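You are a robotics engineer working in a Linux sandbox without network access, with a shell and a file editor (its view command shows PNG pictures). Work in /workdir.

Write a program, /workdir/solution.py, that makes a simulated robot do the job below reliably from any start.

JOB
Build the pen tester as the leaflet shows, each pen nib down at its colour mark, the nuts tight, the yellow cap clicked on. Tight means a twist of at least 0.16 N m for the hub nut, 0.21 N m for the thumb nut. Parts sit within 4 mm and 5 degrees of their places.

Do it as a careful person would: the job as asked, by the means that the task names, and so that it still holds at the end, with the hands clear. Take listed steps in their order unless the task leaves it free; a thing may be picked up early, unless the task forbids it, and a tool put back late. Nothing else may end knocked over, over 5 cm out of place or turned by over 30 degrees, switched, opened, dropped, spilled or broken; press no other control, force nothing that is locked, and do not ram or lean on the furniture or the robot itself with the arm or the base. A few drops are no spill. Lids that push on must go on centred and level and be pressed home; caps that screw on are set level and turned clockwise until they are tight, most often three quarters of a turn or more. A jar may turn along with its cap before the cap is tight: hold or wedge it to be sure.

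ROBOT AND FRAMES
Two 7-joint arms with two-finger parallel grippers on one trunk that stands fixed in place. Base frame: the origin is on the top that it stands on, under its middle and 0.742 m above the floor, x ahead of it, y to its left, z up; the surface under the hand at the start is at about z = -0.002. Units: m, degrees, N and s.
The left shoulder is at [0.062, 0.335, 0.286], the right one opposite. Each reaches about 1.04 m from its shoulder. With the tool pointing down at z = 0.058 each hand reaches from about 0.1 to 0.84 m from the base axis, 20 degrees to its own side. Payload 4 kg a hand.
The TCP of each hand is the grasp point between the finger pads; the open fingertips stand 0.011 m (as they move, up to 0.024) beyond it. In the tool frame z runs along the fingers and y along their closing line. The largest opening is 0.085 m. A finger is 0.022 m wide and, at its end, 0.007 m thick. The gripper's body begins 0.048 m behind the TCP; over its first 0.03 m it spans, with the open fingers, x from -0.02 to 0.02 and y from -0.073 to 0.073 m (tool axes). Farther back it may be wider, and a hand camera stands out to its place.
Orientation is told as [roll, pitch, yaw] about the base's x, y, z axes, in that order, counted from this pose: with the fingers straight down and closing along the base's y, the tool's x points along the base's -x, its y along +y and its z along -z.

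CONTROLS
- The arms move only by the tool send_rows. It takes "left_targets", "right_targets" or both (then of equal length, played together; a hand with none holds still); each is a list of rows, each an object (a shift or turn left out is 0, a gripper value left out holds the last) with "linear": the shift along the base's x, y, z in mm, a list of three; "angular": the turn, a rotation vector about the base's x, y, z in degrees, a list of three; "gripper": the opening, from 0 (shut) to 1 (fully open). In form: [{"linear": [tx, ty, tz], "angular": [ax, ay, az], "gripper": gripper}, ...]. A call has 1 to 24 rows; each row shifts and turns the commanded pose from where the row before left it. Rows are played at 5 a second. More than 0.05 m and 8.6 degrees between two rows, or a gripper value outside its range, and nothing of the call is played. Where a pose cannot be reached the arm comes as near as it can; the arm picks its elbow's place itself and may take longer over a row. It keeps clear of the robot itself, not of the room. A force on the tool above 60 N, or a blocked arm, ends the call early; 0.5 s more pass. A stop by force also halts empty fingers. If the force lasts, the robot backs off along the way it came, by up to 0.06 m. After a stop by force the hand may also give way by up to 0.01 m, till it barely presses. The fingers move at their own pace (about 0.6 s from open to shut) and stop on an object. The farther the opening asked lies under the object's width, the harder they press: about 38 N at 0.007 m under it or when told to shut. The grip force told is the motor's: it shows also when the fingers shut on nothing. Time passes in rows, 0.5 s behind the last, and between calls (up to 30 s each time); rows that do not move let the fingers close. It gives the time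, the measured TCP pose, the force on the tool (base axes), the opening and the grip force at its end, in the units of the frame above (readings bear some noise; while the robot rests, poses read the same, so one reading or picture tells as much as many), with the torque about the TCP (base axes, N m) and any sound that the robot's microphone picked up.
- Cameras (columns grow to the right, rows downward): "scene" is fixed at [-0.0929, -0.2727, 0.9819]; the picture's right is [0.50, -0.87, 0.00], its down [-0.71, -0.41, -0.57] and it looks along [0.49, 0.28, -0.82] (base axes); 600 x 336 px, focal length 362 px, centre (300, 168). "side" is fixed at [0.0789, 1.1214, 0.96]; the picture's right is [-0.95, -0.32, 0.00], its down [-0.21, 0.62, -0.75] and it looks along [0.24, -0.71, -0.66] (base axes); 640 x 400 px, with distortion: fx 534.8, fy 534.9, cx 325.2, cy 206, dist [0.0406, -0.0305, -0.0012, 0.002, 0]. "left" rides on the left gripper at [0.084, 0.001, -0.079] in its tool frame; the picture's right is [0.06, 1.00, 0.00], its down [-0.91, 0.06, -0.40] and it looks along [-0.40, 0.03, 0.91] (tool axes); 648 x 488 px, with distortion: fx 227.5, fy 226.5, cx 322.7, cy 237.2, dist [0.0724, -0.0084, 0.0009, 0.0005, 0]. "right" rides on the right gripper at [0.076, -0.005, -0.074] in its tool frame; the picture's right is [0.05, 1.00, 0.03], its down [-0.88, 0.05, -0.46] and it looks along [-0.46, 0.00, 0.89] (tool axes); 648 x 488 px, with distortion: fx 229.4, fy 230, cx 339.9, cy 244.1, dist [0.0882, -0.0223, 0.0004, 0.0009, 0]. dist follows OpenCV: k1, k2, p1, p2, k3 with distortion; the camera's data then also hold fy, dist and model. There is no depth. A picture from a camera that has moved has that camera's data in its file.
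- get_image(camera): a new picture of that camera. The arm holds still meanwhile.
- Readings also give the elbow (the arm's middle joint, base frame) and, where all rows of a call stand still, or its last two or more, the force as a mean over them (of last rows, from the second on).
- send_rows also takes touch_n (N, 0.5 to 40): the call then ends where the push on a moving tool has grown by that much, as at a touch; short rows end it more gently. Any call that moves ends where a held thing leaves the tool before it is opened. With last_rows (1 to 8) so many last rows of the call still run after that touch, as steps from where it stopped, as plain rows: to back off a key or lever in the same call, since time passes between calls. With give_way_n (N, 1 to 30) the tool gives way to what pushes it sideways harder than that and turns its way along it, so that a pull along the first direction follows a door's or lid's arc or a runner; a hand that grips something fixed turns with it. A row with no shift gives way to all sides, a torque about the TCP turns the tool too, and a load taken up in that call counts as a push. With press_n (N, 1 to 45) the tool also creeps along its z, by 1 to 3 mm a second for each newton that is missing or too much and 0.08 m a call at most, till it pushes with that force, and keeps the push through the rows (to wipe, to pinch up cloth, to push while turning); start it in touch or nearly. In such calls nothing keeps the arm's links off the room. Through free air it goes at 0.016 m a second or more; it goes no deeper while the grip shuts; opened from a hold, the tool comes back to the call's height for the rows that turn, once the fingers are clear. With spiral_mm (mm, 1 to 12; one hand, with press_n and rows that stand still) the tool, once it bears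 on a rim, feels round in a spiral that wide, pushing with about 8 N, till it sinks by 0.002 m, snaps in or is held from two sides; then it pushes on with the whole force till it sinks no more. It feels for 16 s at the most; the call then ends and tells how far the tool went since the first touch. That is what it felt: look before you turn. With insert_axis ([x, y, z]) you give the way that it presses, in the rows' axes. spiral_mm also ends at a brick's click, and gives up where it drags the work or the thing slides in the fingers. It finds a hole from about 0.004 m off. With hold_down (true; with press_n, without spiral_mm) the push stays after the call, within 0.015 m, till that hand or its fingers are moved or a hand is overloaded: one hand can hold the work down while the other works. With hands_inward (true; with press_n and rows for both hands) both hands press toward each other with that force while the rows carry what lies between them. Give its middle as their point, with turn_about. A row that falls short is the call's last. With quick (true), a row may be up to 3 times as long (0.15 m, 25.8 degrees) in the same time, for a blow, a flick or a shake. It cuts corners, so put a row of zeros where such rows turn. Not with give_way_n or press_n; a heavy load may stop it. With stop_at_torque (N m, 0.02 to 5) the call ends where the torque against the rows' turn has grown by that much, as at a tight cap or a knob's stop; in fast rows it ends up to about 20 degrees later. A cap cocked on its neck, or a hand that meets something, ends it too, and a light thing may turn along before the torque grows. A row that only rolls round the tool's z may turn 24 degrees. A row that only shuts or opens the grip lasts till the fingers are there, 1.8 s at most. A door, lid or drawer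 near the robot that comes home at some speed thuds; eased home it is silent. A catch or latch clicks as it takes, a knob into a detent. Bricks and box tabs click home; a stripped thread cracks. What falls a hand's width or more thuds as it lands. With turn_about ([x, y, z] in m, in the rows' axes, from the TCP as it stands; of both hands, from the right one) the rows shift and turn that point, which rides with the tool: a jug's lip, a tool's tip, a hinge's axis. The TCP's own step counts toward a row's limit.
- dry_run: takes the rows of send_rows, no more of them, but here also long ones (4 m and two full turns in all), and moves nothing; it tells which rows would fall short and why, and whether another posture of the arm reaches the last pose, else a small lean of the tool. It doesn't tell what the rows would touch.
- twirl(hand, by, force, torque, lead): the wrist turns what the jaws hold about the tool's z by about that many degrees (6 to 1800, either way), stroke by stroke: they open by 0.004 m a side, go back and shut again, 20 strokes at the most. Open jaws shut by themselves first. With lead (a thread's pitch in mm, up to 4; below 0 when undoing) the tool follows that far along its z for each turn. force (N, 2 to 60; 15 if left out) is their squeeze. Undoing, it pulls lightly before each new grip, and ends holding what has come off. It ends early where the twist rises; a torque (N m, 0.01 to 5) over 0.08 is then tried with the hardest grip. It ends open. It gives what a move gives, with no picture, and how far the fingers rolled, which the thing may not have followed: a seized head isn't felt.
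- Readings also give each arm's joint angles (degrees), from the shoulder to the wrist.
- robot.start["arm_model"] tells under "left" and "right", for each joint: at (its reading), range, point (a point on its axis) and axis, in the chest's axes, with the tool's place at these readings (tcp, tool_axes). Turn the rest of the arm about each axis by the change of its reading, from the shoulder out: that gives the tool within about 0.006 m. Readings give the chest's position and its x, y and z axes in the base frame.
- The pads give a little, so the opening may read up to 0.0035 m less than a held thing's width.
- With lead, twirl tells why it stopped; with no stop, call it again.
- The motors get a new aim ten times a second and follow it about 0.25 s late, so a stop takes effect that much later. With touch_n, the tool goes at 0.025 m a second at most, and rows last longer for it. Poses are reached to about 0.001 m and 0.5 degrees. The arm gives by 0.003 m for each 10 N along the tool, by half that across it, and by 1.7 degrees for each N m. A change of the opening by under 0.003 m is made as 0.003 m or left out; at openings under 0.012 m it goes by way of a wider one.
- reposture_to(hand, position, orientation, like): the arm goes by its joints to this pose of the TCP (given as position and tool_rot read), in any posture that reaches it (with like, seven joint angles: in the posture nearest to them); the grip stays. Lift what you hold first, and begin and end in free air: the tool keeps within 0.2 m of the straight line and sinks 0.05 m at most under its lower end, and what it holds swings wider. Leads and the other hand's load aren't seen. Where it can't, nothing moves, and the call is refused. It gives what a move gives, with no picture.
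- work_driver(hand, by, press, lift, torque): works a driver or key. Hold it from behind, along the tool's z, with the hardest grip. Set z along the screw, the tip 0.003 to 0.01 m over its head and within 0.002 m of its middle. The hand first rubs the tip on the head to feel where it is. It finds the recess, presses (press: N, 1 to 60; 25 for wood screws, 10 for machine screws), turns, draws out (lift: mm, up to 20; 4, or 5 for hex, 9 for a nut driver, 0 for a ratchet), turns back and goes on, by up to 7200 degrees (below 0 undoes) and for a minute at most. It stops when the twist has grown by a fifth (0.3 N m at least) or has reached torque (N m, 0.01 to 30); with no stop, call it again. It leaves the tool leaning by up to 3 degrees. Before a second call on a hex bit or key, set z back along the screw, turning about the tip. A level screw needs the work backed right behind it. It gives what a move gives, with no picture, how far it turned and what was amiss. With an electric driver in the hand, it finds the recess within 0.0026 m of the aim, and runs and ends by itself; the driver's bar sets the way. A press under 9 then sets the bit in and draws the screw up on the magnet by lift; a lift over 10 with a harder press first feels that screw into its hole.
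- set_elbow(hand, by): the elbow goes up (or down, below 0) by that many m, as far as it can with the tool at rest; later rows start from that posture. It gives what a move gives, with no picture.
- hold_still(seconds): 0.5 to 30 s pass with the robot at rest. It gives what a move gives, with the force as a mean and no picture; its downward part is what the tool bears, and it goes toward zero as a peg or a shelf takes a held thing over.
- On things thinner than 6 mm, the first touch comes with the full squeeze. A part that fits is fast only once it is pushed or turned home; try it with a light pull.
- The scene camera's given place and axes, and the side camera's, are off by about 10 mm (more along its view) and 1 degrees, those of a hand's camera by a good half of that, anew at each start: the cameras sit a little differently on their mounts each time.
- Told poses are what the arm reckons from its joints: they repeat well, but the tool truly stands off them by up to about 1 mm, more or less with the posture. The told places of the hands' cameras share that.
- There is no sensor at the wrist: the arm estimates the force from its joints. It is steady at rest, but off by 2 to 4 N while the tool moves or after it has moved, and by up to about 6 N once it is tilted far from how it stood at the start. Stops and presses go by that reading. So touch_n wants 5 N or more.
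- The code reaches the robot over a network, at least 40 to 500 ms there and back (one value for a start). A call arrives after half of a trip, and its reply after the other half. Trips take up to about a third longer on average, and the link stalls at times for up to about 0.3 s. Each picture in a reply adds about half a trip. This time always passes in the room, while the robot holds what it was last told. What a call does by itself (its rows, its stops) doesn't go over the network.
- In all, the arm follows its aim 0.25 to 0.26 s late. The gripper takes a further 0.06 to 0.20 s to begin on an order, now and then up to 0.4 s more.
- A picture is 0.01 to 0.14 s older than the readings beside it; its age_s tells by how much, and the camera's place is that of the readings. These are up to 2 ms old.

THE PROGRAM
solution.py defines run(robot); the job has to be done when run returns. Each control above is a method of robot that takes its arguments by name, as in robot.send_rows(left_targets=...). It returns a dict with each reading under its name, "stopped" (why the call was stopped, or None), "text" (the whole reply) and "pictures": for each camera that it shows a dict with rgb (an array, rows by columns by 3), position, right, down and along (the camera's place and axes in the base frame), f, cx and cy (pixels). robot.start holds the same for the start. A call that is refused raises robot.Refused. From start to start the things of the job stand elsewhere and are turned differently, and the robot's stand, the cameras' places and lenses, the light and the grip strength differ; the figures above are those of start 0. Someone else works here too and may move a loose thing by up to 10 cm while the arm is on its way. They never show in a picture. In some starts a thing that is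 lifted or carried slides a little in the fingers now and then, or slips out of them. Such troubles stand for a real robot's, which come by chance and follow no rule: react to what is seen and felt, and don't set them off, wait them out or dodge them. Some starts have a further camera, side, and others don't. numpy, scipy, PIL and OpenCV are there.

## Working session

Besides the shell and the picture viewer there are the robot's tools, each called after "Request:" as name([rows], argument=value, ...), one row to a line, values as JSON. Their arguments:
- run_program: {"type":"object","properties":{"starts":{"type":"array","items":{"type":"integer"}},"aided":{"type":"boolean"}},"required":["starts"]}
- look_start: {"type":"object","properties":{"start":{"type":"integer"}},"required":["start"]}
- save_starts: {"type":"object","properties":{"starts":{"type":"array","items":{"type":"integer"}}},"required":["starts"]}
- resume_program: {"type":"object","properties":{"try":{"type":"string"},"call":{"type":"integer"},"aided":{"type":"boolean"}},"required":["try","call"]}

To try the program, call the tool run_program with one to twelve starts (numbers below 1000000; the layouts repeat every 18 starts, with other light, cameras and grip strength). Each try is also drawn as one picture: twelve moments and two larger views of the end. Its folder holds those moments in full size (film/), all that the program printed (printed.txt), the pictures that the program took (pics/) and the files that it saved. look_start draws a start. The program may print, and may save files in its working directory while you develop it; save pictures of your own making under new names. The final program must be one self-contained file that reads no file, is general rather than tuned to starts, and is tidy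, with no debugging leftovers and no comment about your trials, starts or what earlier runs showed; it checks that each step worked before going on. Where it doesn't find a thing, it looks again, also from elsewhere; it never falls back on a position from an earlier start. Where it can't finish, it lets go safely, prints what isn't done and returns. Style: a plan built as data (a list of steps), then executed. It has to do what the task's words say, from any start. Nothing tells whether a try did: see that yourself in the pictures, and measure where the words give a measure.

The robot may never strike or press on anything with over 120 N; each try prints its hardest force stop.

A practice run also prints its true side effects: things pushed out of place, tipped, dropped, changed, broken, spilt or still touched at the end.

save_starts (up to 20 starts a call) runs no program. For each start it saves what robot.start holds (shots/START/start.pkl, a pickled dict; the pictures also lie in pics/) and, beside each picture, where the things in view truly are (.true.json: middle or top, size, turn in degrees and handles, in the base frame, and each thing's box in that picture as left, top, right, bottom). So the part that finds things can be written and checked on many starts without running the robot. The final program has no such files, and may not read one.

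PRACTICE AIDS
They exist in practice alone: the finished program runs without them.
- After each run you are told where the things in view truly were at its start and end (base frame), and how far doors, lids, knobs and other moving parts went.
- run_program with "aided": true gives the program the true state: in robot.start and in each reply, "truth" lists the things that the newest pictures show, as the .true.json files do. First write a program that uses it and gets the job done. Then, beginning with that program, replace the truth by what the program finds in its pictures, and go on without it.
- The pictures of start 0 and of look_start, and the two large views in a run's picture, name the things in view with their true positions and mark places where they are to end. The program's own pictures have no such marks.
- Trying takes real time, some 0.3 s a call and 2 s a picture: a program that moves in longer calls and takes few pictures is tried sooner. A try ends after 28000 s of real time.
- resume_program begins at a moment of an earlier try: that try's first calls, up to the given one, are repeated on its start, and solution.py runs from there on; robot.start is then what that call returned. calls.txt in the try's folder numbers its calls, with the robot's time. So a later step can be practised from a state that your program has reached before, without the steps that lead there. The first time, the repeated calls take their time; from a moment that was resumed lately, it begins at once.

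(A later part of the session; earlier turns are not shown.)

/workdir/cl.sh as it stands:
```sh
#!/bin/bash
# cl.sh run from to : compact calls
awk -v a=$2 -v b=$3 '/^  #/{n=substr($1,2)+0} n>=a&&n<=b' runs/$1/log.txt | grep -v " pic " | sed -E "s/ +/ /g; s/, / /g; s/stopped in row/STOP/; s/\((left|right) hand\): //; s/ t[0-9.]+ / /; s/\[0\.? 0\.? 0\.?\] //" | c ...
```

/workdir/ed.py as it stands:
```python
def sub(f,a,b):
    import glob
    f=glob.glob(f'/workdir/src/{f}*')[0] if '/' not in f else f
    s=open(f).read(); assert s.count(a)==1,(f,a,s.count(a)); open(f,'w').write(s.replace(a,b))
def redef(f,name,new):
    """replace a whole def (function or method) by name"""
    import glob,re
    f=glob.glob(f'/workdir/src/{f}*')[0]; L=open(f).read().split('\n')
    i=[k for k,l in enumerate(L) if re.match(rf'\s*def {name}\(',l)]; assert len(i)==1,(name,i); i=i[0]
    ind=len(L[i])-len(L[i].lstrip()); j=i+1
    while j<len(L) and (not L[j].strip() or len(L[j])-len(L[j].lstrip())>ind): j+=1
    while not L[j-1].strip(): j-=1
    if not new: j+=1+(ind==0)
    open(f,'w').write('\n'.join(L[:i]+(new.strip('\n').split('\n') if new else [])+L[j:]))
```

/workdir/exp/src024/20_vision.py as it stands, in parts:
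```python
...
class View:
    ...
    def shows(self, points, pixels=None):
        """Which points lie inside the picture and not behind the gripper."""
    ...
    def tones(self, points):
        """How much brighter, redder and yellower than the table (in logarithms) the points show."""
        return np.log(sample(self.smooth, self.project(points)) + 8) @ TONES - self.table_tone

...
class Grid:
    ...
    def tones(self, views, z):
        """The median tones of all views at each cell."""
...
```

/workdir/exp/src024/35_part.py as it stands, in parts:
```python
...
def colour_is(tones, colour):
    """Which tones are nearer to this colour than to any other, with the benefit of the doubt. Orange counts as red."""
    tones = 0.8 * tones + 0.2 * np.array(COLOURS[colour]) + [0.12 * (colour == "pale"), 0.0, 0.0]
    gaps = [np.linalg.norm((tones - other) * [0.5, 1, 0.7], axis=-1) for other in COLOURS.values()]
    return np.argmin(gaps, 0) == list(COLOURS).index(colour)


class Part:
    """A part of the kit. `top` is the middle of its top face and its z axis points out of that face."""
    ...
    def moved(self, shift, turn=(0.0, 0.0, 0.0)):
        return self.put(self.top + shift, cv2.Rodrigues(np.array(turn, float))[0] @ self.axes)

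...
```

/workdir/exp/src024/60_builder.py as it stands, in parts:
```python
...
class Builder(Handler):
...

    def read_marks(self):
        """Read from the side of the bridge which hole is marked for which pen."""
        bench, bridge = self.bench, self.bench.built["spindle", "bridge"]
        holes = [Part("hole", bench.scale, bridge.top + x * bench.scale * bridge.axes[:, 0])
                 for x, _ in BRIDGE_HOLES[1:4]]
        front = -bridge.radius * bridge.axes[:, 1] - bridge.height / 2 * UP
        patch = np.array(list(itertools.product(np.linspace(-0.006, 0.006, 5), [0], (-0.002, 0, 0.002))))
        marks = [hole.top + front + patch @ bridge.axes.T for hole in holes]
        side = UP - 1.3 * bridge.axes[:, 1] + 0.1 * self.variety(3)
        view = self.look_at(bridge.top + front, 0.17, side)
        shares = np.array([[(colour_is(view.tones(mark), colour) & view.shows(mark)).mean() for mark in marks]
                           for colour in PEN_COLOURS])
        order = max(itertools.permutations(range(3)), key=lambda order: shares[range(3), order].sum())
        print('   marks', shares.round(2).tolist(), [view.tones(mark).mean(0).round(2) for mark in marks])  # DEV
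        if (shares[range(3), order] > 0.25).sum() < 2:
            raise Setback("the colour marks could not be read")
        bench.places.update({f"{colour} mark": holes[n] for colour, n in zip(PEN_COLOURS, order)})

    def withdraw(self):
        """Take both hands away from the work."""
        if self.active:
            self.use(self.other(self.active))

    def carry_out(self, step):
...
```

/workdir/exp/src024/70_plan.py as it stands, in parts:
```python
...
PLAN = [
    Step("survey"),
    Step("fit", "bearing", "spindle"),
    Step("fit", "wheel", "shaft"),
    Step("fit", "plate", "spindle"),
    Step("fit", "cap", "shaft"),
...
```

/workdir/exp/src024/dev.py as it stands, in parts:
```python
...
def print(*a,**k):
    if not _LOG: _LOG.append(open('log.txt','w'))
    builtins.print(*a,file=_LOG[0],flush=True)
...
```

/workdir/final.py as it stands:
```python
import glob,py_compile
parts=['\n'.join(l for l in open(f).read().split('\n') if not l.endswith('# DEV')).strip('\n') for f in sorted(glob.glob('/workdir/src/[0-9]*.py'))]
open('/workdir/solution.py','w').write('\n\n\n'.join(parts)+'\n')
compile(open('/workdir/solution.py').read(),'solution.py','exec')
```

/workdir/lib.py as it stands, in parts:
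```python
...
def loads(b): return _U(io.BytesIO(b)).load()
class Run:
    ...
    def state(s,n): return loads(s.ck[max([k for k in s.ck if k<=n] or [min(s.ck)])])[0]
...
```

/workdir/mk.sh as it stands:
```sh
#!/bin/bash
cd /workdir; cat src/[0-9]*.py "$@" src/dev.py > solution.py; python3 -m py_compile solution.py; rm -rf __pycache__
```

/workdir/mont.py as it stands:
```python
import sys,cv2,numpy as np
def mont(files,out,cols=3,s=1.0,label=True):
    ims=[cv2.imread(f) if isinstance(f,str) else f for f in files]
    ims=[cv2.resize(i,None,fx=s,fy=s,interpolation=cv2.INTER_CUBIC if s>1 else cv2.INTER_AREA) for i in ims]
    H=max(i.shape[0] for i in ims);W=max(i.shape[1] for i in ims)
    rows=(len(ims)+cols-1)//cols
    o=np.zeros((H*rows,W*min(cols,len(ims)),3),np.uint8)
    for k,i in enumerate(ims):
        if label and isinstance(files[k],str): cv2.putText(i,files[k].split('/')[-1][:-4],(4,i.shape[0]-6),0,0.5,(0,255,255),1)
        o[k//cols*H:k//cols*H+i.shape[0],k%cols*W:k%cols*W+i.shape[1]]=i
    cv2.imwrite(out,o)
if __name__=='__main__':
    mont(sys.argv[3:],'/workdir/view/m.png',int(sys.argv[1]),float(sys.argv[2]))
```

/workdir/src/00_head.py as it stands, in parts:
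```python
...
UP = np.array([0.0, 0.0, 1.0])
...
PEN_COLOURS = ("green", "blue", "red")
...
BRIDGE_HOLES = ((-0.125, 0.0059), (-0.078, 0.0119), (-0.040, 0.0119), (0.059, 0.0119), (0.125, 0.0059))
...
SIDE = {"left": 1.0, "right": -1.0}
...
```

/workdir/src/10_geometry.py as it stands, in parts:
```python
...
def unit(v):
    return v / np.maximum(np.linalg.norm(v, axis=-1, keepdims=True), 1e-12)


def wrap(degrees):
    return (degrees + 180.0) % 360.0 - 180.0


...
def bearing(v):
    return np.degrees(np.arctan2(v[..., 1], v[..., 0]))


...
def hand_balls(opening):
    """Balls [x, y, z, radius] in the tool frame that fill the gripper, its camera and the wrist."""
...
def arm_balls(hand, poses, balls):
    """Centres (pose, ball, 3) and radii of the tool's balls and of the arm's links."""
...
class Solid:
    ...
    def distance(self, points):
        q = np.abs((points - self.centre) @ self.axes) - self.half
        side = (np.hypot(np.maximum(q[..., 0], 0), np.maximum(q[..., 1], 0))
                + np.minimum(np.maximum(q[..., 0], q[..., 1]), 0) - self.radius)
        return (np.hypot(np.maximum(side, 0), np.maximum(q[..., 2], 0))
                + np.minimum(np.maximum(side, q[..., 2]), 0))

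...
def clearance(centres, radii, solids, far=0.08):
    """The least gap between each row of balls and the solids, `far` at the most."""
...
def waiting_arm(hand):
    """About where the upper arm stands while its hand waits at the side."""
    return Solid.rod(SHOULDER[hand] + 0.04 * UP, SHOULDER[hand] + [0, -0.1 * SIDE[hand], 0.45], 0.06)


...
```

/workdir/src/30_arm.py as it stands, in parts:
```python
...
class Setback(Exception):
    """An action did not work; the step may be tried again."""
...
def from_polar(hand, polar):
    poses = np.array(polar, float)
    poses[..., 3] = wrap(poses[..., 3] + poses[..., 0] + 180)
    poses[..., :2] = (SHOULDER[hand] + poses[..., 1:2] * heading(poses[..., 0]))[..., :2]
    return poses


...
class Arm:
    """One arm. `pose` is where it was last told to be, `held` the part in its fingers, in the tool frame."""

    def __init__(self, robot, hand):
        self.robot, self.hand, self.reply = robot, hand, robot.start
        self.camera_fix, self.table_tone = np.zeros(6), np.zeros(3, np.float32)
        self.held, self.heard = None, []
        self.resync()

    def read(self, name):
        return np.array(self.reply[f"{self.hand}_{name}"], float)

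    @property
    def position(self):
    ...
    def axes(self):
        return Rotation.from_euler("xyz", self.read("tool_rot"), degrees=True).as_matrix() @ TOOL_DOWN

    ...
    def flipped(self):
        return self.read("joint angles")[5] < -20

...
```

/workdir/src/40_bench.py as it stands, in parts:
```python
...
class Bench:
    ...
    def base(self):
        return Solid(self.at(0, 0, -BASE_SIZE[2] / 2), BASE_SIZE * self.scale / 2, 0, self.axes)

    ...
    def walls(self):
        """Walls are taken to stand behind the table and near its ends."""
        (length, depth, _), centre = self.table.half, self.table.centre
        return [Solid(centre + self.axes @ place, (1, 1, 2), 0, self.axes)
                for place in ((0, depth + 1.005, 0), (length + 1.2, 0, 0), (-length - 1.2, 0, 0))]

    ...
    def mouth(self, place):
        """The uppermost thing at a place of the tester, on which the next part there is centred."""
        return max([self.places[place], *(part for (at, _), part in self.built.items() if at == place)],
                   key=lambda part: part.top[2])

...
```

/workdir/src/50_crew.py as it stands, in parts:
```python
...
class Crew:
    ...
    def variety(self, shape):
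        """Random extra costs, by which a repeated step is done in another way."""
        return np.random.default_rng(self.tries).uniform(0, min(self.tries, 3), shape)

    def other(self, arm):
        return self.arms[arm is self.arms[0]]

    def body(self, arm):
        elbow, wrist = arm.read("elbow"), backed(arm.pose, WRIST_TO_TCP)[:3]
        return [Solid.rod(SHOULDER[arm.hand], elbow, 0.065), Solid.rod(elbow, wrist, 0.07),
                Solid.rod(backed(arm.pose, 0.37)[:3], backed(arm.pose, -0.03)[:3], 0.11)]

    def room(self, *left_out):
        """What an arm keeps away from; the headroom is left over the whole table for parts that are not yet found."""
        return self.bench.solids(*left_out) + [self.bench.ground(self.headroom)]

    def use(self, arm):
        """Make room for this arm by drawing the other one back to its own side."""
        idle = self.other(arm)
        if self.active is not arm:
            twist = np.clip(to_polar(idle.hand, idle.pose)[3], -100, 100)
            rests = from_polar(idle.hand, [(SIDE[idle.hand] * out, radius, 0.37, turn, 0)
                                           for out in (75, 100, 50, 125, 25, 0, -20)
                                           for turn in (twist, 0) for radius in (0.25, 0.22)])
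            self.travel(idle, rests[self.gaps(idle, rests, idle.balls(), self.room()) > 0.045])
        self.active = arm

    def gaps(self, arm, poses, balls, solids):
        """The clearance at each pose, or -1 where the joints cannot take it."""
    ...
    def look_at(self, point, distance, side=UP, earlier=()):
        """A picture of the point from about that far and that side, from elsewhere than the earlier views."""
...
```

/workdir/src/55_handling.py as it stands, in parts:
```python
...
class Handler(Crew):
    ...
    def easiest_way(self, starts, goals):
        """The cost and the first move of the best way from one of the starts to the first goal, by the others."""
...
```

```bash
cd /workdir && sed -n 60,175p src/10_geometry.py; cat > t56.py <<'E'
from lib import *
import sys
for d in sorted(os.listdir('runs')):
    if d[:3] not in ('025','026','027'): continue
    R=Run(d); S=R.state(234); out=[]
    for idle in sorted(S.arms,key=lambda a:a.hand):
        rests=from_polar(idle.hand,[(SIDE[idle.hand]*o,r,0.37,0,0) for o in (75,100,50,125,25,0,-20) for r in (0.25,0.22)])
        g=S.gaps(idle,rests,hand_balls(0.04),S.room()).reshape(-1,2).max(1)
        out.append((g*1000).round().astype(int).tolist())
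    print(d,int(d.split('start')[1])%18,out)
E
python3 t56.py
```

```text
    wrist = poses[..., :3] - WRIST_TO_TCP * axes[..., 2]
    reach = wrist - SHOULDER[hand]
    cosine = ((reach ** 2).sum(-1) - UPPER_ARM ** 2 - FOREARM ** 2) / (2 * UPPER_ARM * FOREARM)
    q4 = np.arccos(np.clip(cosine, -1, 1))
    q2 = (np.arctan2(np.hypot(reach[..., 0], reach[..., 1]), reach[..., 2])
          - np.arctan2(FOREARM * np.sin(q4), UPPER_ARM + FOREARM * np.cos(q4)))
    out, across = heading(bearing(reach)), heading(bearing(reach) + 90)
    elbow = SHOULDER[hand] + UPPER_ARM * (np.sin(q2)[..., None] * out + np.cos(q2)[..., None] * UP)
    along = unit(wrist - elbow)
    m = np.stack([np.cross(across, along), across, along], -2) @ axes
    q5 = SIDE[hand] * np.arctan2(m[..., 1, 2], m[..., 0, 2])
    q6 = np.arccos(np.clip(m[..., 2, 2], -1, 1))
    q7 = SIDE[hand] * np.arctan2(-m[..., 2, 1], m[..., 2, 0])
    q1 = -SIDE[hand] * np.radians(bearing(reach))
    q = np.degrees(np.stack([q1, q2, 0 * q2, q4, q5, q6, q7], -1))
    return q, elbow, wrist, np.minimum(q - JOINT_LOW, JOINT_HIGH - q).min(-1)


def hand_balls(opening):
    """Balls [x, y, z, radius] in the tool frame that fill the gripper, its camera and the wrist."""
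    opening = min(opening, FULL_OPENING)
    inner, tip = opening / 2, tip_depth(opening)
    half = [(x, inner + 0.0035, tip - 0.0035, 0.0037) for x in (-0.008, -0.003, 0.003, 0.008)]
    half += [(x, inner + 0.0063, tip - back, 0.0066)
             for x in (-0.0055, 0.0055) for back in (0.011, 0.020, 0.029, 0.038)]
    for x in (-0.006, 0.006):
        half += [(x, inner + 0.021, tip - 0.050, 0.011), (1.7 * x, inner + 0.004, tip - 0.052, 0.010)]
    half += [(0, inner / 2 + 0.040, tip - 0.072, 0.015), (0, 0.056, tip - 0.093, 0.016),
             (0, 0.018, -0.069, 0.021), (-0.044, 0.008, -0.097, 0.017), (0.060, 0.028, -0.152, 0.023)]
    middle = [(0, 0, -back, 0.042) for back in (0.12, 0.16, 0.20, 0.25)]
    middle += [(0, 0, -0.305, 0.056), (0.081, 0, -0.099, 0.026), (0.055, 0, -0.116, 0.012)]
    return np.array(half + [(x, -y, z, r) for x, y, z, r in half] + middle)


def arm_balls(hand, poses, balls):
    """Centres (pose, ball, 3) and radii of the tool's balls and of the arm's links."""
    poses = np.atleast_2d(poses)
    _, elbow, wrist, _ = posture(hand, poses)
    along = np.linspace(0, 0.24, 5)[:, None]
    centres = [poses[:, None, :3] + balls[:, :3] @ tool_axes(poses).transpose(0, 2, 1)]
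    centres += [elbow[:, None] + along * unit(end - elbow)[:, None] for end in (wrist, SHOULDER[hand])]
    return np.concatenate(centres, 1), np.concatenate([balls[:, 3], np.tile(np.linspace(0.1, 0.058, 5), 2)])


def swayed_balls(hand, pose, joints, balls):
    """Centres and radii of the tool's balls while the joints go from these angles to the pose's elbow-up ones."""
    side = SIDE[hand]
    q = np.linspace(joints, posture(hand, pose)[0], 21) * [-side, 1, side, 1, side, 1, side]
    upper = Rotation.from_euler("ZY", q[:, :2], degrees=True)
    fore = upper * Rotation.from_euler("ZY", q[:, 2:4], degrees=True)
    tool = fore * Rotation.from_euler("ZYZ", q[:, 4:] + [0, 0, 180], degrees=True)
    path = upper.apply(UPPER_ARM * UP) + fore.apply(FOREARM * UP) + tool.apply(WRIST_TO_TCP * UP)
    path += pose[:3] - np.linspace(path[0], path[-1], len(path))
    return path[:, None] + balls[:, :3] @ tool.inv().as_matrix(), balls[:, 3]


class Solid:
    """A box whose upright edges are rounded by `radius`; with no width it is a cylinder."""

    def __init__(self, centre, half, radius=0.0, axes=None):
        self.centre, self.half, self.radius = np.array(centre, float), np.array(half, float), radius
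        self.axes = np.eye(3) if axes is None else axes

    @classmethod
    def rod(cls, a, b, radius):
        a, b = np.array(a, float), np.array(b, float)
        axes = turned(bearing(b - a), math.degrees(math.acos(np.clip(unit(b - a)[2], -1, 1))))
        return cls((a + b) / 2, (0, 0, np.linalg.norm(b - a) / 2), radius, axes)

    def distance(self, points):
        q = np.abs((points - self.centre) @ self.axes) - self.half
        side = (np.hypot(np.maximum(q[..., 0], 0), np.maximum(q[..., 1], 0))
                + np.minimum(np.maximum(q[..., 0], q[..., 1]), 0) - self.radius)
        return (np.hypot(np.maximum(side, 0), np.maximum(q[..., 2], 0))
                + np.minimum(np.maximum(side, q[..., 2]), 0))

    @property
    def ceiling(self):
        return self.centre[2] + np.abs(self.axes[2]) @ self.half + self.radius * np.hypot(*self.axes[2, :2])


def clearance(centres, radii, solids, far=0.08):
    """The least gap between each row of balls and the solids, `far` at the most."""
    gap = np.full(centres.shape[:-2], far)
    flat = centres.reshape(-1, *centres.shape[-2:])
    middle = flat.mean(0)
    spread = np.linalg.norm(flat - middle, axis=-1).max(0) + radii
    for solid in solids:
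        near = solid.distance(middle) - spread < far
        if near.any():
            gap = np.minimum(gap, (solid.distance(centres[..., near, :]) - radii[near]).min(-1))
    return gap


def elbow_room(hand, poses, solids):
    """How far the elbow may stray at any of these poses."""
    elbows = posture(hand, poses)[1]
    return np.clip(min([np.inf, *(solid.distance(elbows).min() for solid in solids)]) - 0.07, 0.04, 0.2)


def waiting_arm(hand):
    """About where the upper arm stands while its hand waits at the side."""
    return Solid.rod(SHOULDER[hand] + 0.04 * UP, SHOULDER[hand] + [0, -0.1 * SIDE[hand], 0.45], 0.06)


def stand_solids():
    """The robot's own fixed parts: the mast and the two arms' feet."""
    solids = [Solid.rod((0, 0, -0.01), (0, 0, 0.05), 0.054), Solid.rod((0, 0, 0.05), (0, 0, 0.09), 0.046),
              Solid((-0.02, 0, 0.103), (0.087, 0.025, 0.019), 0.006),
              Solid.rod((0, 0, 0.1), (-0.15, 0, 0.73), 0.02), Solid.rod((-0.13, 0, 0.73), (-0.13, 0, 1.1), 0.09)]
    for x, y, z in SHOULDER.values():
        solids += [Solid.rod((x, y, 0), (x, y, z + 0.05), 0.052), Solid((x, y, 0), (0.053, 0.053, 0.004)),
                   Solid((x - 0.04, y, 0.06), (0.025, 0.03, 0.06))]
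    return solids


025_start21 3 [[71, 71, 71, 71, 71, 71, 71], [38, 26, 71, 68, 71, 71, 71]]
025_start24 6 [[71, 71, 71, 71, 71, 71, 71], [1, -16, 68, 22, 71, 71, 71]]
025_start25 7 [[71, 71, 71, 71, 71, 71, 71], [71, 71, 71, 71, 71, 71, 71]]
025_start29 11 [[71, 68, 71, 71, 71, 71, 71], [71, 71, 71, 71, 71, 71, 71]]
025_start31 13 [[71, 71, 71, 71, 71, 71, 71], [41, 4, 71, 23, 71, 71, 71]]
025_start39 3 [[71, 71, 71, 71, 71, 71, 71], [37, 25, 71, 68, 71, 71, 71]]
025_start69 15 [[71, 71, 71, 71, 71, 71, 71], [71, 71, 71, 71, 71, 71, 71]]
025_start78 6 [[71, 71, 71, 71, 71, 71, 71], [1, -16, 68, 22, 71, 71, 71]]
025_start98 8 [[71, 71, 71, 71, 71, 71, 71], [16, 23, 64, 68, 71, 71, 71]]
026_start1 1 [[71, 71, 71, 71, 71, 71, 71], [49, 46, 71, 71, 71, 71, 71]]
026_start10 10 [[71, 71, 71, 71, 71, 71, 71], [71, 71, 71, 71, 71, 71, 71]]
026_start12 12 [[71, 71, 71, 71, 71, 71, 71], [71, 71, 71, 71, 71, 71, 71]]
026_start14 14 [[71, 71, 71, 71, 71, 71, 71], [71, 71, 71, 71, 71, 71, 71]]
026_start2 2 [[71, 71, 71, 71, 71, 71, 71], [-23, -38, 45, 3, 71, 71, 71]]
026_start25 7 [[71, 71, 71, 71, 71, 71, 71], [71, 71, 71, 71, 71, 71, 71]]
026_start39 3 [[71, 71, 71, 71, 71, 71, 71], [37, 26, 71, 68, 71, 71, 71]]
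026_start4 4 [[71, 71, 71, 71, 71, 71, 71], [71, 71, 71, 71, 71, 71, 71]]
026_start5 5 [[71, 71, 71, 71, 71, 71, 71], [71, 71, 71, 71, 71, 71, 71]]
027_start1008 0 [[71, 71, 71, 71, 71, 71, 71], [71, 68, 71, 71, 71, 71, 71]]
027_start1016 8 [[71, 71, 71, 71, 71, 71, 71], [17, 24, 65, 68, 71, 71, 71]]
027_start1017 9 [[71, 71, 71, 71, 71, 71, 71], [33, 3, -5, -49, 14, 68, 71]]
027_start1019 11 [[71, 68, 71, 71, 71, 71, 71], [71, 71, 71, 71, 71, 71, 71]]
027_start1021 13 [[71, 71, 71, 71, 71, 71, 71], [35, -2, 71, 17, 71, 71, 71]]
027_start1023 15 [[71, 71, 71, 71, 71, 71, 71], [71, 71, 71, 71, 71, 71, 71]]
027_start1024 16 [[71, 71, 71, 71, 71, 71, 71], [-29, 49, -64, 68, -43, 28, 71]]
027_start1025 17 [[20, -13, 71, 9, 71, 71, 71], [71, 71, 71, 71, 71, 71, 71]]
027_start2 2 [[71, 71, 71, 71, 71, 71, 71], [-23, -39, 44, 2, 71, 71, 71]]
```

```bash
cd /workdir && cat src/40_bench.py; cat > t57.py <<'E'
from lib import *
R=Run('027_start1024'); S=R.state(234); B=S.bench
for s in B.walls()+B.leaflet: print(s.centre,s.half,s.radius,bearing(s.axes[:,0]))
ims=[cv2.imread(f) for f in sorted(glob.glob('runs/027_start1024/pics/000_s*.png'))]
print([i.shape for i in ims])
ims=[cv2.resize(i,(1000,int(1000*i.shape[0]/i.shape[1]))) for i in ims]
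cv2.imwrite('view/a.png',np.vstack(ims))
E
python3 t57.py
```

```text
# ---------------------------------------------------------------------------
# The workplace
# ---------------------------------------------------------------------------

def main_patches(mask, least_width, share=1.0):
    """The patches of the mask that have at least that share of the largest one's size."""
    mask = cv2.morphologyEx(mask.astype(np.uint8), cv2.MORPH_OPEN,
                            cv2.getStructuringElement(cv2.MORPH_ELLIPSE, (least_width, least_width)))
    _, labels, stats, _ = cv2.connectedComponentsWithStats(mask)
    sizes = stats[1:, cv2.CC_STAT_AREA]
    return np.isin(labels, 1 + np.flatnonzero(sizes >= share * sizes.max()))


class Bench:
    """What is known of the table, the tester's base, the leaflet and the parts."""

    def __init__(self, views):
        spots = calibrate(views)
        balance(views)
        self.find_base(views)
        self.room_hue = np.percentile(Grid(self.origin, (1.2, 0.8), 0.02, self.axes).tones(views, 0.0)[..., 2], 25)
        self.leaflet = self.find_leaflet(views, spots)
        if (self.leaflet[0].centre - self.origin) @ self.axes[:, 1] < 0:
            self.axes = self.axes @ turned(180)
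        self.table = self.find_table(views)
        self.rack, self.missing, self.loose, self.built, self.places, self.seat = [], [], [], {}, {}, None

    def at(self, x, y, z=0.0):
        """A point given in the kit's nominal measures from the middle of the base's top."""
        return self.origin + self.axes @ [x, y, z] * self.scale

    @property
    def level(self):
        return self.origin[2] - BASE_SIZE[2] * self.scale

    def like_table(self, tones):
        """Which tones are those of the table, which is yellower than the room."""
        light, red, yellow = np.moveaxis(tones, -1, 0)
        return (light != 0) & (np.abs(red) < 0.1) & (yellow > 0.28 * self.room_hue) & (yellow < 0.19)

    def find_base(self, views):
        grid = Grid((0.35, 0), (0.5, 0.9), 0.004)
        blueness = -grid.tones(views, BASE_SIZE[2])[..., 1:].sum(-1)
        cells = grid.cells(BASE_SIZE[2])[main_patches(blueness > 0.75 * cv2.blur(blueness, (31, 31)).max(), 17)]
        (x, y), (length, width), yaw = cv2.minAreaRect(cells[:, :2].astype(np.float32))
        scale = (length + width + 0.006) / BASE_SIZE[:2].sum()
        guess = [x, y, BASE_SIZE[2] - 0.005, yaw + 90 * (length < width), scale]
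        found, quality = fit_outline(views, lambda p, eye: rectangle(p[:3], turned(p[3]), *BASE_SIZE[:2] * p[4]),
                                     guess, [0.005, 0.005, 0.005, 2, 0.02], (5, 3, 2, 1.5))
        if quality < 0.2 or abs(found[4] - 1) > 0.15:
            raise Setback("the tester's base was not found")
        self.origin, self.axes, self.scale = found[:3], turned(found[3]), found[4]

    def measure_base(self, views, height=None):
        """Take the base's exact place and size from close pictures of its pins and, if known, its top's height."""
        def pins(p):
            return {place: Part("shaft" if place == "shaft" else "stud", p[4], p[:3] + turned(p[3]) @ pin * p[4])
                    for place, pin in PINS.items()}

        def rim(p, eye):
            return rectangle(p[:3], turned(p[3]), *BASE_SIZE[:2] * p[4])

        def tips(p, eye):
            return joined(edges for pin in pins(p).values() for edges in (pin.face(), pin.sides(eye)))

        found = [*self.origin[:2], height or self.origin[2], bearing(self.axes[:, 0]), self.scale]
        spread = [0.002, 0.002, 1e-6 if height else 0.003, 0.5, 0.01]
        for outline in (rim, tips):
            found, quality = fit_outline(views, outline, found, spread, (4, 3, 2, 1.5, 1))
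        print('   base quality', quality)  # DEV
        if quality < 0.25:
            raise Setback("the pins on the base were not found")
        self.origin, self.axes, self.scale, self.places = found[:3], turned(found[3]), found[4], pins(found)
        self.table.centre[2] = self.level - self.table.half[2]

    def find_leaflet(self, views, spots):
        """The leaflet with its stand, from the sloping plane that its printed spots lie in."""
        spots = spots[spots[:, 2] > self.level + 0.02]
        if len(spots) < 20:
            raise Setback("the leaflet was not found")
        a, b, c = np.random.default_rng(0).choice(spots, (3, 300))
        normals = unit(np.cross(b - a, c - a))
        near = np.abs(np.einsum("pij,pj->pi", spots - a[:, None], normals)) < 0.004
        spots = spots[near[np.argmax(near.sum(1) * (np.abs(np.abs(normals[:, 2]) - 0.5) < 0.35))]]
        middle = np.median(spots, 0)
        normal = np.linalg.svd(spots - spots.mean(0), full_matrices=False)[2][2]
        normal *= np.sign(normal[2])
        middle += normal * ((spots.mean(0) - middle) @ normal)
        across = unit(np.cross(UP, normal))
        axes = np.column_stack([across, np.cross(normal, across), normal])
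        foot = middle - axes[:, 1] * (middle[2] - self.level) / axes[2, 1]
        offsets = np.arange(-0.5, 0.5, 0.004)
        strip = foot + offsets[:, None, None] * across + np.linspace(0.01, 0.05, 6)[:, None] * axes[:, 1]
        votes = sum((view.shows(strip) * (1 - 2 * self.like_table(view.tones(strip)))).sum(1) for view in views)
        total = np.cumsum(np.where(votes > 0, 1, -4))
        half = len(offsets) // 2
        left, right = offsets[total[:half].argmin()], offsets[half + total[half:].argmax()] + 0.004
        length = (right - left) / math.sqrt(2) + 0.01
        if not 0.2 < length < 0.45:
            raise Setback("the leaflet's outline is unclear")
        return [Solid(foot + axes @ [(left + right) / 2, length / 2, -depth * length / 2],
                      ((right - left) / 2, share * length / 2, depth * length / 2), 0, axes)
                for share, depth in ((1.0, 0.2), (0.75, 0.5), (0.4, 0.85))]

    def find_table(self, views):
        grid = Grid(self.origin, (1.2, 0.8), 0.005, self.axes)
        bare = main_patches(self.like_table(grid.tones(views, self.level)), 5, 0.1)
        ends = [np.flatnonzero(bare.sum(axis) > 0.2 * bare.sum(axis).max())[[0, -1]] for axis in (0, 1)]
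        low, high = grid.points(*ends, self.level - 0.5)
        return Solid((low + high) / 2, (high - low) @ self.axes / 2 + 0.5 * UP, 0, self.axes)

    def find_rack(self):
        pens = [part.top for part in self.loose if part.kind == "pen" and not part.lies]
        if len(pens) == 3 and not self.rack:
            centre = [*np.mean(pens, 0)[:2], self.level]
            self.rack = [Solid(centre, self.scale * np.array(half), 0, self.axes) for half in RACK_HALVES]

    def base(self):
        return Solid(self.at(0, 0, -BASE_SIZE[2] / 2), BASE_SIZE * self.scale / 2, 0, self.axes)

    def pins(self):
        return [Solid.rod(self.at(x, y), self.at(x, y, z), 0.0034 * self.scale) for x, y, z in PINS.values()]

    def walls(self):
        """Walls are taken to stand behind the table and near its ends."""
        (length, depth, _), centre = self.table.half, self.table.centre
        return [Solid(centre + self.axes @ place, (1, 1, 2), 0, self.axes)
                for place in ((0, depth + 1.005, 0), (length + 1.2, 0, 0), (-length - 1.2, 0, 0))]

    def fixtures(self):
        """All that stays where it is."""
        lugs = Solid(self.at(0, 0, -BASE_SIZE[2]), (BASE_SIZE[0] * self.scale / 2 + 0.024, 0.012, 0.007), 0, self.axes)
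        return [*self.walls(), self.base(), lugs, *self.pins(), *self.leaflet, *self.rack, *stand_solids()]

    def solids(self, *left_out):
        return self.fixtures() + [solid for part in (*self.loose, *self.built.values())
                                  if not any(map(part.same, left_out)) for solid in part.solids()]

    def mouth(self, place):
        """The uppermost thing at a place of the tester, on which the next part there is centred."""
        return max([self.places[place], *(part for (at, _), part in self.built.items() if at == place)],
                   key=lambda part: part.top[2])

    def rise(self, part):
        """How far the part has to go up to be clear of what it sits on or in."""
        tops = [solid.ceiling for solid in self.solids(part) if solid.distance(part.core()).min() < 0]
        return max([part.lowest, *tops]) - part.lowest + HOVER

    def rests(self, part, leans, near):
        """Ways to set the part down at roomy places of the table, not far from a point."""
        solids, cells, rests = self.solids(part), self.free_cells(0.03), []
        room = np.min([solid.distance(cells) for solid in solids] + [-0.6 * self.table.distance(cells - 0.5 * UP)], 0)
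        merit = np.minimum(room, 0.1) * (cells[:, 0] > 0.1) - 0.1 * np.linalg.norm(cells - near, axis=1)
        for _ in range(10):
            cell = cells[merit.argmax()]
            merit[np.linalg.norm(cells - cell, axis=1) < 0.12] = -1
            rests += [part.resting(np.array([*cell[:2], self.level]), yaw, lean) for lean in leans
                      for yaw in range(0, 360, 30 if lean % 180 or part.kind == "bridge" else 360)]
        return [rest for rest in rests if clearance(rest.balls()[:, :3], rest.balls()[:, 3], solids) > 0.015]

    def supports(self, part):
        """The level faces on which the part may come to rest."""
        studs = Solid(self.at(0, 0, PINS["left stud"][2]) - 0.001 * UP, (0.13, 0.025, 0.001), 0, self.axes)
        wide = [other for other in (*self.loose, *self.built.values()) if other.kind in ("plate", "bridge")]
        return [self.table, self.base(), *(other.solids()[-1] for other in wide)] + [studs] * (part.kind == "bridge")

    def take(self, part):
        self.loose = [other for other in self.loose if not other.same(part)]

    def accept(self, part, place):
        """Enter the part as fitted if it sits at the seat. A leaning pen will be set upright along with its weight."""
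        off, proud = part.top - self.seat.top, part.shape.proud
        if (part.fallen or np.hypot(*off[:2]) > 0.005 + part.shape.sway * (part.kind == "pen")
                or not -0.005 - proud < off[2] < 0.0035 + proud / 4):
            return False
        self.take(part)
        self.built[place, part.kind] = self.seat if part.shape.sway else part if proud else part.moved(-off * UP)
        self.seat = None
        return True

    def lose(self, part):
        """Note that the part is no longer where it was thought to be."""
        self.take(part)
        self.missing.append(part)

    def ground(self, height=0.0):
        return Solid((0, 0, self.level + height - 1), (3, 3, 1))

    def free_cells(self, step=0.04):
        """Places on the table that no fixture covers and that an arm may reach."""
        cells = Grid(self.table.centre, self.table.half[:2], step, self.axes).cells(self.level + 0.015).reshape(-1, 3)
        reach = np.min([np.linalg.norm((cells - shoulder)[:, :2], axis=1) for shoulder in SHOULDER.values()], 0)
        return cells[(self.table.distance(cells - 0.1 * UP) < -0.01) & (reach < 0.82)
                     & (np.min([solid.distance(cells) for solid in self.fixtures()], 0) > 0.012)]
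[ 1.3107 -0.888  -0.5074] [1. 1. 2.] 0 -136.852035151703
[-1.0829 -1.1785 -0.5074] [1. 1. 2.] 0 -136.852035151703
[ 1.7552  1.4818 -0.5074] [1. 1. 2.] 0 -136.852035151703
[ 0.5558 -0.0253  0.1159] [0.218  0.1591 0.0318] 0 -137.2945465994205
[ 0.5839 -0.0557  0.0921] [0.218  0.1194 0.0796] 0 -137.2945465994205
[ 0.6166 -0.0912  0.0643] [0.218  0.0637 0.1353] 0 -137.2945465994205
[(336, 600, 3), (400, 640, 3)]
```

View /workdir/view/a.png

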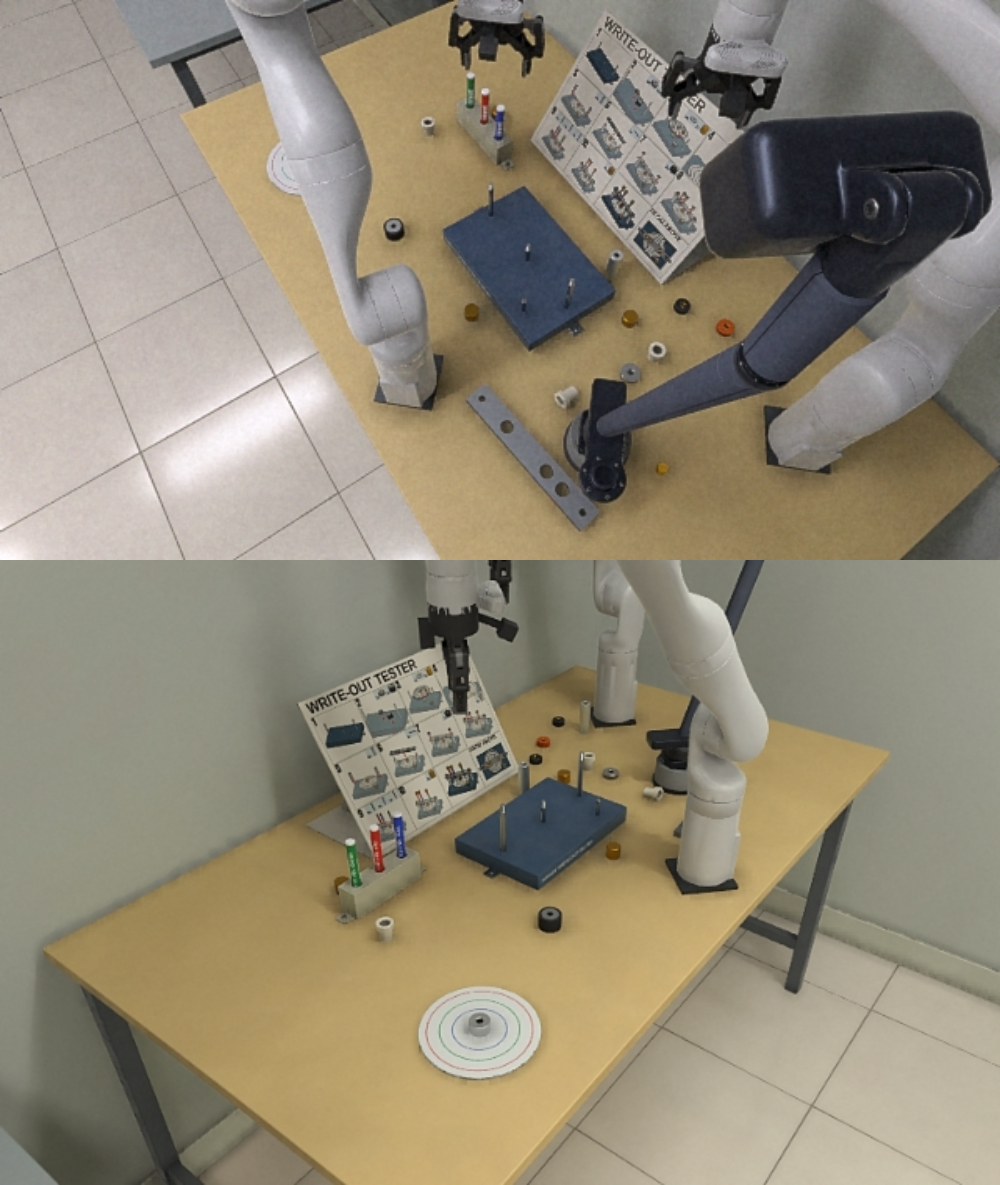

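```bash
cd /workdir && cp -r src exp/src027 && ./cl.sh 027_start1021 240 249 200 | head -30; grep -n "waiting_arm\|dead_ends" src/*.py; cat src/dev.py
```

```text
 #240 l 6 [ 22. -148.8 -37.2] [44.2] -> [0.4459 0.2168 0.215] [0.1 -2.8 88.8] F[-2.2 0.3 2.9] M-0.04 w0.0448 g0.0 q[8 20 -14 101 8 61 66] 
 #241 l reposture_to -> [0.4462 0.2165 0.2155] [0.1 -2.7 89.0] F[-2.3 -0.5 0.7] M-0.17 w0.0448 g0.0 q[18 19 -1 102 3 60 71] 
 #242 l 7 [ -55.1 -184.2 -43.3] [44.2] -> [0.3908 0.0319 0.1716] [0.2 -3.7 40.3] F[-4.5 -0.4 -0.6] M-0.18 w0.0448 g0.1 q[34 28 -16 98 13 56 85] 
 #243 l reposture_to -> [0.3909 0.0324 0.172] [0.0 -3.6 40.4] F[-3.8 -2.0 2.3] M-0.18 w0.0448 g0.1 q[45 26 1 99 4 54 93] 
 #244 l 6 [-119. -134.9 -37.2] [44.2] -> [0.2719 -0.1029 0.1344] [0.0 -4.2 -1.2] F[-1.1 0.3 0.2] M0.03 w0.0448 g0.0 q[60 33 -10 96 12 50 106] 
 #245 l reposture_to -> [0.2719 -0.1021 0.1342] [0.0 -4.2 -1.2] F[-4.2 -1.0 0.3] M-0.04 w0.0448 g0.0 q[64 33 -3 96 7 50 110] 
 #246 l 7 [-207.2 -91.8 -43.3] [44.2] -> [0.0642 -0.1942 0.0912] [0.1 -5.3 -50.0] F[-2.0 -0.3 3.1] M-0.06 w0.0448 g0.2 q[82 41 -15 92 19 46 123] 
 locate hub nut [ 1.1 0. -0. ] 0.56
fit hub nut at the spindle: there is no clear way for the arm
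===== Step(action='fit' part='hub nut' place='spindle') try 1 call 247
 move total 35.3
 MOVE left [ 0.0466 -0.2178 0.0222 -130. -10. ] 0 [ 0.3283 0.2404 0.0975 -174.0604 -10. ] 0
 #248 l reposture_to -> [0.0647 -0.1947 0.0915] [0.1 -4.8 -49.9] F[-1.7 0.3 1.2] M-0.13 w0.0448 g0.0 q[89 40 -3 92 8 45 133] 
 #249 l 7 [116.3 -1.5 -0.9] [44.2] -> [0.1814 -0.1959 0.0906] [-0.2 -3.3 -21.7] F[-3.2 -2.1 0.8] M0.11 w0.0448 g0.1 q[80 42 2 86 2 49 123] 
src/10_geometry.py:160:def waiting_arm(hand):
src/50_crew.py:15:        self.active, self.bench, self.headroom, self.tries, self.dead_ends = None, None, 0.0, 0, []
src/50_crew.py:49:            solids = [*solids, waiting_arm(self.other(arm).hand)]
src/50_crew.py:81:        self.dead_ends += list(goals[:1])
src/55_handling.py:24:            fingers, solids = radii < 0.007, [*self.room(part), waiting_arm(self.other(arm).hand)]
src/55_handling.py:36:        for dead_end in self.dead_ends:
src/55_handling.py:115:            self.dead_ends.append(arm.pose)
src/60_builder.py:241:        impasses, self.dead_ends = 0, []


# ----- development harness (not part of the final program) -----
import pickle, time, traceback, zlib, base64, builtins, os, io, sys
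np.set_printoptions(suppress=True, precision=4, linewidth=220)
_LOG=[]; NOTES=[]; CKPT={}
def print(*a,**k):
    if not _LOG: _LOG.append(open('log.txt','w'))
    builtins.print(*a,file=_LOG[0],flush=True)
LAST=[""]
class GaveUp(BaseException): pass
def tell(s,e=None):
    LAST.append(s)
    if not (DROP and 'slipped' in s): builtins.print(s[:110])
    if e and not isinstance(e,Setback): print(traceback.format_exc())
    if DROP and isinstance(e,Impasse): raise GaveUp()
DROP=globals().get('DROP'); SKIP=set()
if DROP:
    _carry=Builder.carry_out; _pick=Builder.pick
    def carry(b,step):
        try: return _carry(b,step)
        except GaveUp:
            print('   TRUTH',[(t['name'],t['centre'],t['tilt']) for t in REC.things.values()])
            if step.part in('bearing','plate','pillar','bridge',None): raise
            SKIP.add(step.part if step.part=='hub nut' else step.place); b.bench.missing=[]; b.headroom=0; return True
    def pick(b,move):
        REC.drop=RNG[0].uniform(0,1.1)*np.linalg.norm(move.goal.top-move.start.top) if RNG[0].random()<DROP.get(move.start.kind,0)*(b.tries<3) else None
        REC.b=b; _pick(b,move)
    Builder.carry_out=carry; Builder.pick=pick; RNG=[]
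class _P(pickle.Pickler):
    def persistent_id(s,o):
        if isinstance(o,Recorder): return 'robot'
        if isinstance(o,type) and globals().get(o.__name__) is o and o.__name__!='Rotation': return o.__name__
class _U(pickle.Unpickler):
    def persistent_load(s,n): return REC if n=='robot' else globals()[n]
def dumps(o):
    f=io.BytesIO(); _P(f,4).dump(o); return f.getvalue()
def checkpoint(b,step):
    if b.bench: CKPT[REC.n]=dumps((b,PLAN.index(step)))
    if globals().get('STOP_AT')==PLAN.index(step): raise GaveUp()
    if DROP and b.tries>=7: raise GaveUp()
    REC.things={}
    return DROP and (step.action in('tighten','click') or step.part in SKIP or step.place in SKIP)
def restore(b):
    if 'STATE' not in globals(): return b,0
    b,k=_U(io.BytesIO(zlib.decompress(base64.b64decode(STATE)))).load()
    for a in b.arms: a.reply=REC.start
    if b.tries: b.recover()
    return b,k
_NAME={'drive wheel':'wheel','thrust bearing':'bearing','test plate':'plate','pillar':'pillar','pen bridge':'bridge','guide bush':'bush','test pen':'pen','pen weight':'weight','shaft cap':'cap'}
def true_slide(arm):
    p=arm.to_room(arm.held); T=[t for t in REC.truth or [] if _NAME.get(t['name'])==p.kind and np.linalg.norm(t['centre']-p.middle)<0.03]
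    return ('TRUE',((T[0]['centre']-p.middle)@arm.axes*1000).round(1).tolist(),T[0]['tilt']) if T else ''
class Recorder:
    def __init__(s, robot):
        s.robot=robot; s.start=robot.start; s.Refused=robot.Refused; s.log=[('start',{},robot.start)]; s.truth=robot.start.get('truth'); s.n=0; s.t=0; s.drop=None; s.things={}
    def __getattr__(s,name):
        if name.startswith('__'): raise AttributeError(name)
        def f(**k):
            s.n+=1
            if s.drop is not None and name=='send_rows' and len(k)==1 and s.b.move.arm.held and s.b.move.arm.hand+'_targets' in k:
                rows=[*k.values()][0]
                for i,row in enumerate(rows[:18]):
                    s.drop-=np.linalg.norm(row.get('linear',[0]))/1000
                    if s.drop<0:
                        rows[:]=(rows+[{},{},{},{},{}])[:i+6]; row['gripper']=(s.b.move.arm.held.width+0.014)/0.085; rows[i+3]['gripper']=0.0
                        s.robot.send_rows(**k); rows[:]=[{'gripper':0.0}]; s.drop=None; print('   FORCED'); break
            try: r=getattr(s.robot,name)(**k)
            except s.Refused as e:
                s.log.append((name,k,str(e))); print(f'  #{s.n} {name} REFUSED {e}'); raise
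            s.log.append((name,k,r))
            if name=='get_image':
                s.truth=r.get('truth'); s.things.update({(t['name'],*np.round(t['centre'],2)):t for t in s.truth or [] if t['tilt']>5}); print(f'  #{s.n} pic {k["camera"]}')
                s.log[-1]=(name,k,{**r,'pictures':{c:{**p,'rgb':None} for c,p in r['pictures'].items()}})
            elif name=='dry_run': print(f'  #{s.n} dry {r["text"][:200]}')
            else:
                h=k.get('hand') or ('left' if 'left_targets' in k else 'right'); s.t=r['t']
                rows=k.get(h+'_targets',[])
                d=np.sum([x.get('linear',[0,0,0]) for x in rows],0) if rows else ''
                o={a:b for a,b in k.items() if not a.endswith('targets') and a not in('hand','like','position','orientation','insert_axis')}
                g=[round(float(x['gripper'])*85,1) for x in rows if 'gripper' in x][:1]
                extra=[l.replace('; the commanded pose is now the measured one','') for l in r['text'].split('\n') if not l.startswith(('t:','left_','right_','left joints','right joints','chest','stops so'))]
                extra=[l for l in extra if not l.startswith('hardest') or l not in LAST and not LAST.insert(0,l)]
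                print(f"  #{s.n} t{r['t']} {h[0]} {name if name!='send_rows' else len(rows)} {np.round(d,1) if rows else ''} {g or ''} {o or ''} -> {r[h+'_position']} {r[h+'_tool_rot']} F{r[h+'_wrist_force']} M{r[h+'_moment'][2]} w{r[h+'_grip_width']} g{r[h+'_finger_force']} q{np.round(r[h+'_joint angles']).astype(int).tolist()} {extra or ''}")
            return r
        return f
_run=run
def run(robot):
    global REC
    REC=Recorder(robot); t=time.time(); c=time.process_time()
    if DROP: RNG.append(np.random.default_rng(int(abs(sum(robot.start['left_position'])+sum(robot.start['pictures']['left']['position']))*1e6)))
    try: _run(REC)
    except GaveUp: builtins.print('gave up')
    except Exception: print(traceback.format_exc()); builtins.print(traceback.format_exc()[-300:])
    finally:
        pickle.dump(REC.log,open('log.pkl','wb')); pickle.dump(CKPT,open('ckpt.pkl','wb')); open('notes.pkl','wb').write(dumps(NOTES))
        builtins.print('real',round(time.time()-t),'cpu',round(time.process_time()-c))
```

```bash
cd /workdir && cat > tmp.py <<'E'
from ed import *
sub('30',"        self.held, self.heard = None, []\n","        self.held, self.heard, self.waiting = None, [], [waiting_arm(hand)]\n")
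sub('30','''    """One arm. `pose` is where it was last told to be, `held` the part in its fingers, in the tool frame."""''',
'''    """One arm.

    `pose` is where it was last told to be, `held` the part in its fingers, in the tool frame, and `waiting`
    the room that it takes up while the other arm works.
    """''')
sub('50',"self.room()) > 0.045])\n","self.room()) > 0.045])\n            idle.waiting = self.body(idle)\n")
sub('50',"""            solids = [*solids, waiting_arm(self.other(arm).hand)]
            gaps[able] = clearance(*arm_balls(arm.hand, poses[able], balls), solids)""",
"""            gaps[able] = clearance(*arm_balls(arm.hand, poses[able], balls), solids + self.other(arm).waiting)""")
sub('55',"[*self.room(part), waiting_arm(self.other(arm).hand)]","self.room(part) + self.other(arm).waiting")
sub('50',"self.dead_ends += list(goals[:1])","self.dead_ends += [(arm, goal) for goal in goals[:1]]")
sub('55',"self.dead_ends.append(arm.pose)","self.dead_ends.append((arm, arm.pose))")
sub('55',"""        for dead_end in self.dead_ends:
            strain += 40 * (np.abs(wrap(poses - dead_end)) < [0.05, 0.05, 0.2, 25, 15]).all(1)
""","""        for failed, dead_end in self.dead_ends:
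            alike = (np.abs(wrap(poses - dead_end)) < [0.05, 0.05, 0.2, 25, 15]) & (failed is arm)
            strain += 32 * alike.all(1) + 8 * alike[:, :3].all(1)
""")
redef('60','read_marks','''
    def read_marks(self):
        """Read from the side of the bridge which hole is marked for which pen."""
        bench, bridge = self.bench, self.bench.built["spindle", "bridge"]
        holes = [Part("hole", bench.scale, bridge.top + x * bench.scale * bridge.axes[:, 0])
                 for x, _ in BRIDGE_HOLES[1:4]]
        front = -bridge.axes[:, 1]
        patch = np.array(list(itertools.product(np.linspace(-0.006, 0.006, 5), [0], (-0.002, 0, 0.002))))
        marks = [hole.top + bridge.radius * front - bridge.height / 2 * UP + patch @ bridge.axes.T for hole in holes]
        views, shares = [], np.zeros((3, 3))
        for number in 2 * (1, 0, 2):
            if shares[:, number].max() < 0.5:
                view = self.look_at(marks[number].mean(0), 0.17, UP + 1.3 * front + 0.2 * self.variety(3), views)
                views.append(view)
                shares = np.maximum(shares, [[(colour_is(view.tones(mark), colour) & view.shows(mark)
                                               & (unit(view.eye - mark) @ front > 0.3)).mean() for mark in marks]
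                                             for colour in PEN_COLOURS])
                print('   marks', shares.round(2).tolist(), [view.tones(mark).mean(0).round(2) for mark in marks])  # DEV
        order = max(itertools.permutations(range(3)), key=lambda order: shares[range(3), order].sum())
        if (shares[range(3), order] > 0.25).sum() < 2:
            raise Setback("the colour marks could not be read")
        bench.places.update({f"{colour} mark": holes[n] for colour, n in zip(PEN_COLOURS, order)})
''')
E
python3 tmp.py && cat > t58.py <<'E'
from lib import *
import lib,builtins
lib.print=lambda *a,**k:None
seen=set()
for d in sorted(os.listdir('runs'),reverse=True):
    if d[:3] not in ('025','026','027'): continue
    lay=int(d.split('start')[1])%18
    if lay in seen: continue
    seen.add(lay)
    R=Run(d); ks=sorted(R.ck)
    # waiting bodies from the checkpoints
    W={}
    for k in ks:
        S=R.state(k)
        if S.active: i=S.other(S.active); W[i.hand]=S.body(i)
    out=[]
    for k in ks:
        S,step=loads(R.ck[k]); st=PLAN[step]
        if st.action!='fit' or S.tries: continue
        S.dead_ends=[]; B=S.bench; mouth=B.mouth(st.place)
        seat=Part(st.part,B.scale,[*mouth.top[:2],B.origin[2]],B.axes); seat=seat.moved((seat.shape.seat*B.scale+seat.shape.proud)*UP)
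        parts=sorted((p for p in B.loose if p.name==st.part),key=lambda p:B.base().distance(p.middle))
        if not parts: continue
        p=parts[0]; starts=[p,p.flipped()] if p.reversible and p.lies else [p]; r=[]
        for new in (0,1):
            for a in S.arms: a.waiting=W[a.hand] if new and a.hand in W else [waiting_arm(a.hand)]
            c,m=S.easiest_way(starts,[seat]); r.append((round(float(c),1),m and m.arm.hand[0]))
        if abs(r[0][0]-r[1][0])>1 or r[0][1]!=r[1][1]: out.append((st.part,*r))
    builtins.print(d,lay,out,flush=True)
E
time python3 t58.py
```

```text
027_start2 2 []
027_start1025 17 []
027_start1024 16 [('hub nut', (29.0, 'l'), (36.0, 'r'))]
027_start1023 15 []
027_start1021 13 []
027_start1019 11 []
027_start1017 9 [('pillar', (32.7, 'l'), (36.0, 'r'))]
027_start1016 8 []
027_start1008 0 []
026_start5 5 []
026_start4 4 []
026_start39 3 []
026_start25 7 []
026_start14 14 []
026_start12 12 []
026_start10 10 []
026_start1 1 []
025_start78 6 []
real	7m32.473s
user	7m24.077s
sys	0m7.571s
```

```bash
cd /workdir && python3 final.py && ./mk.sh
```

```text
(no output)
```

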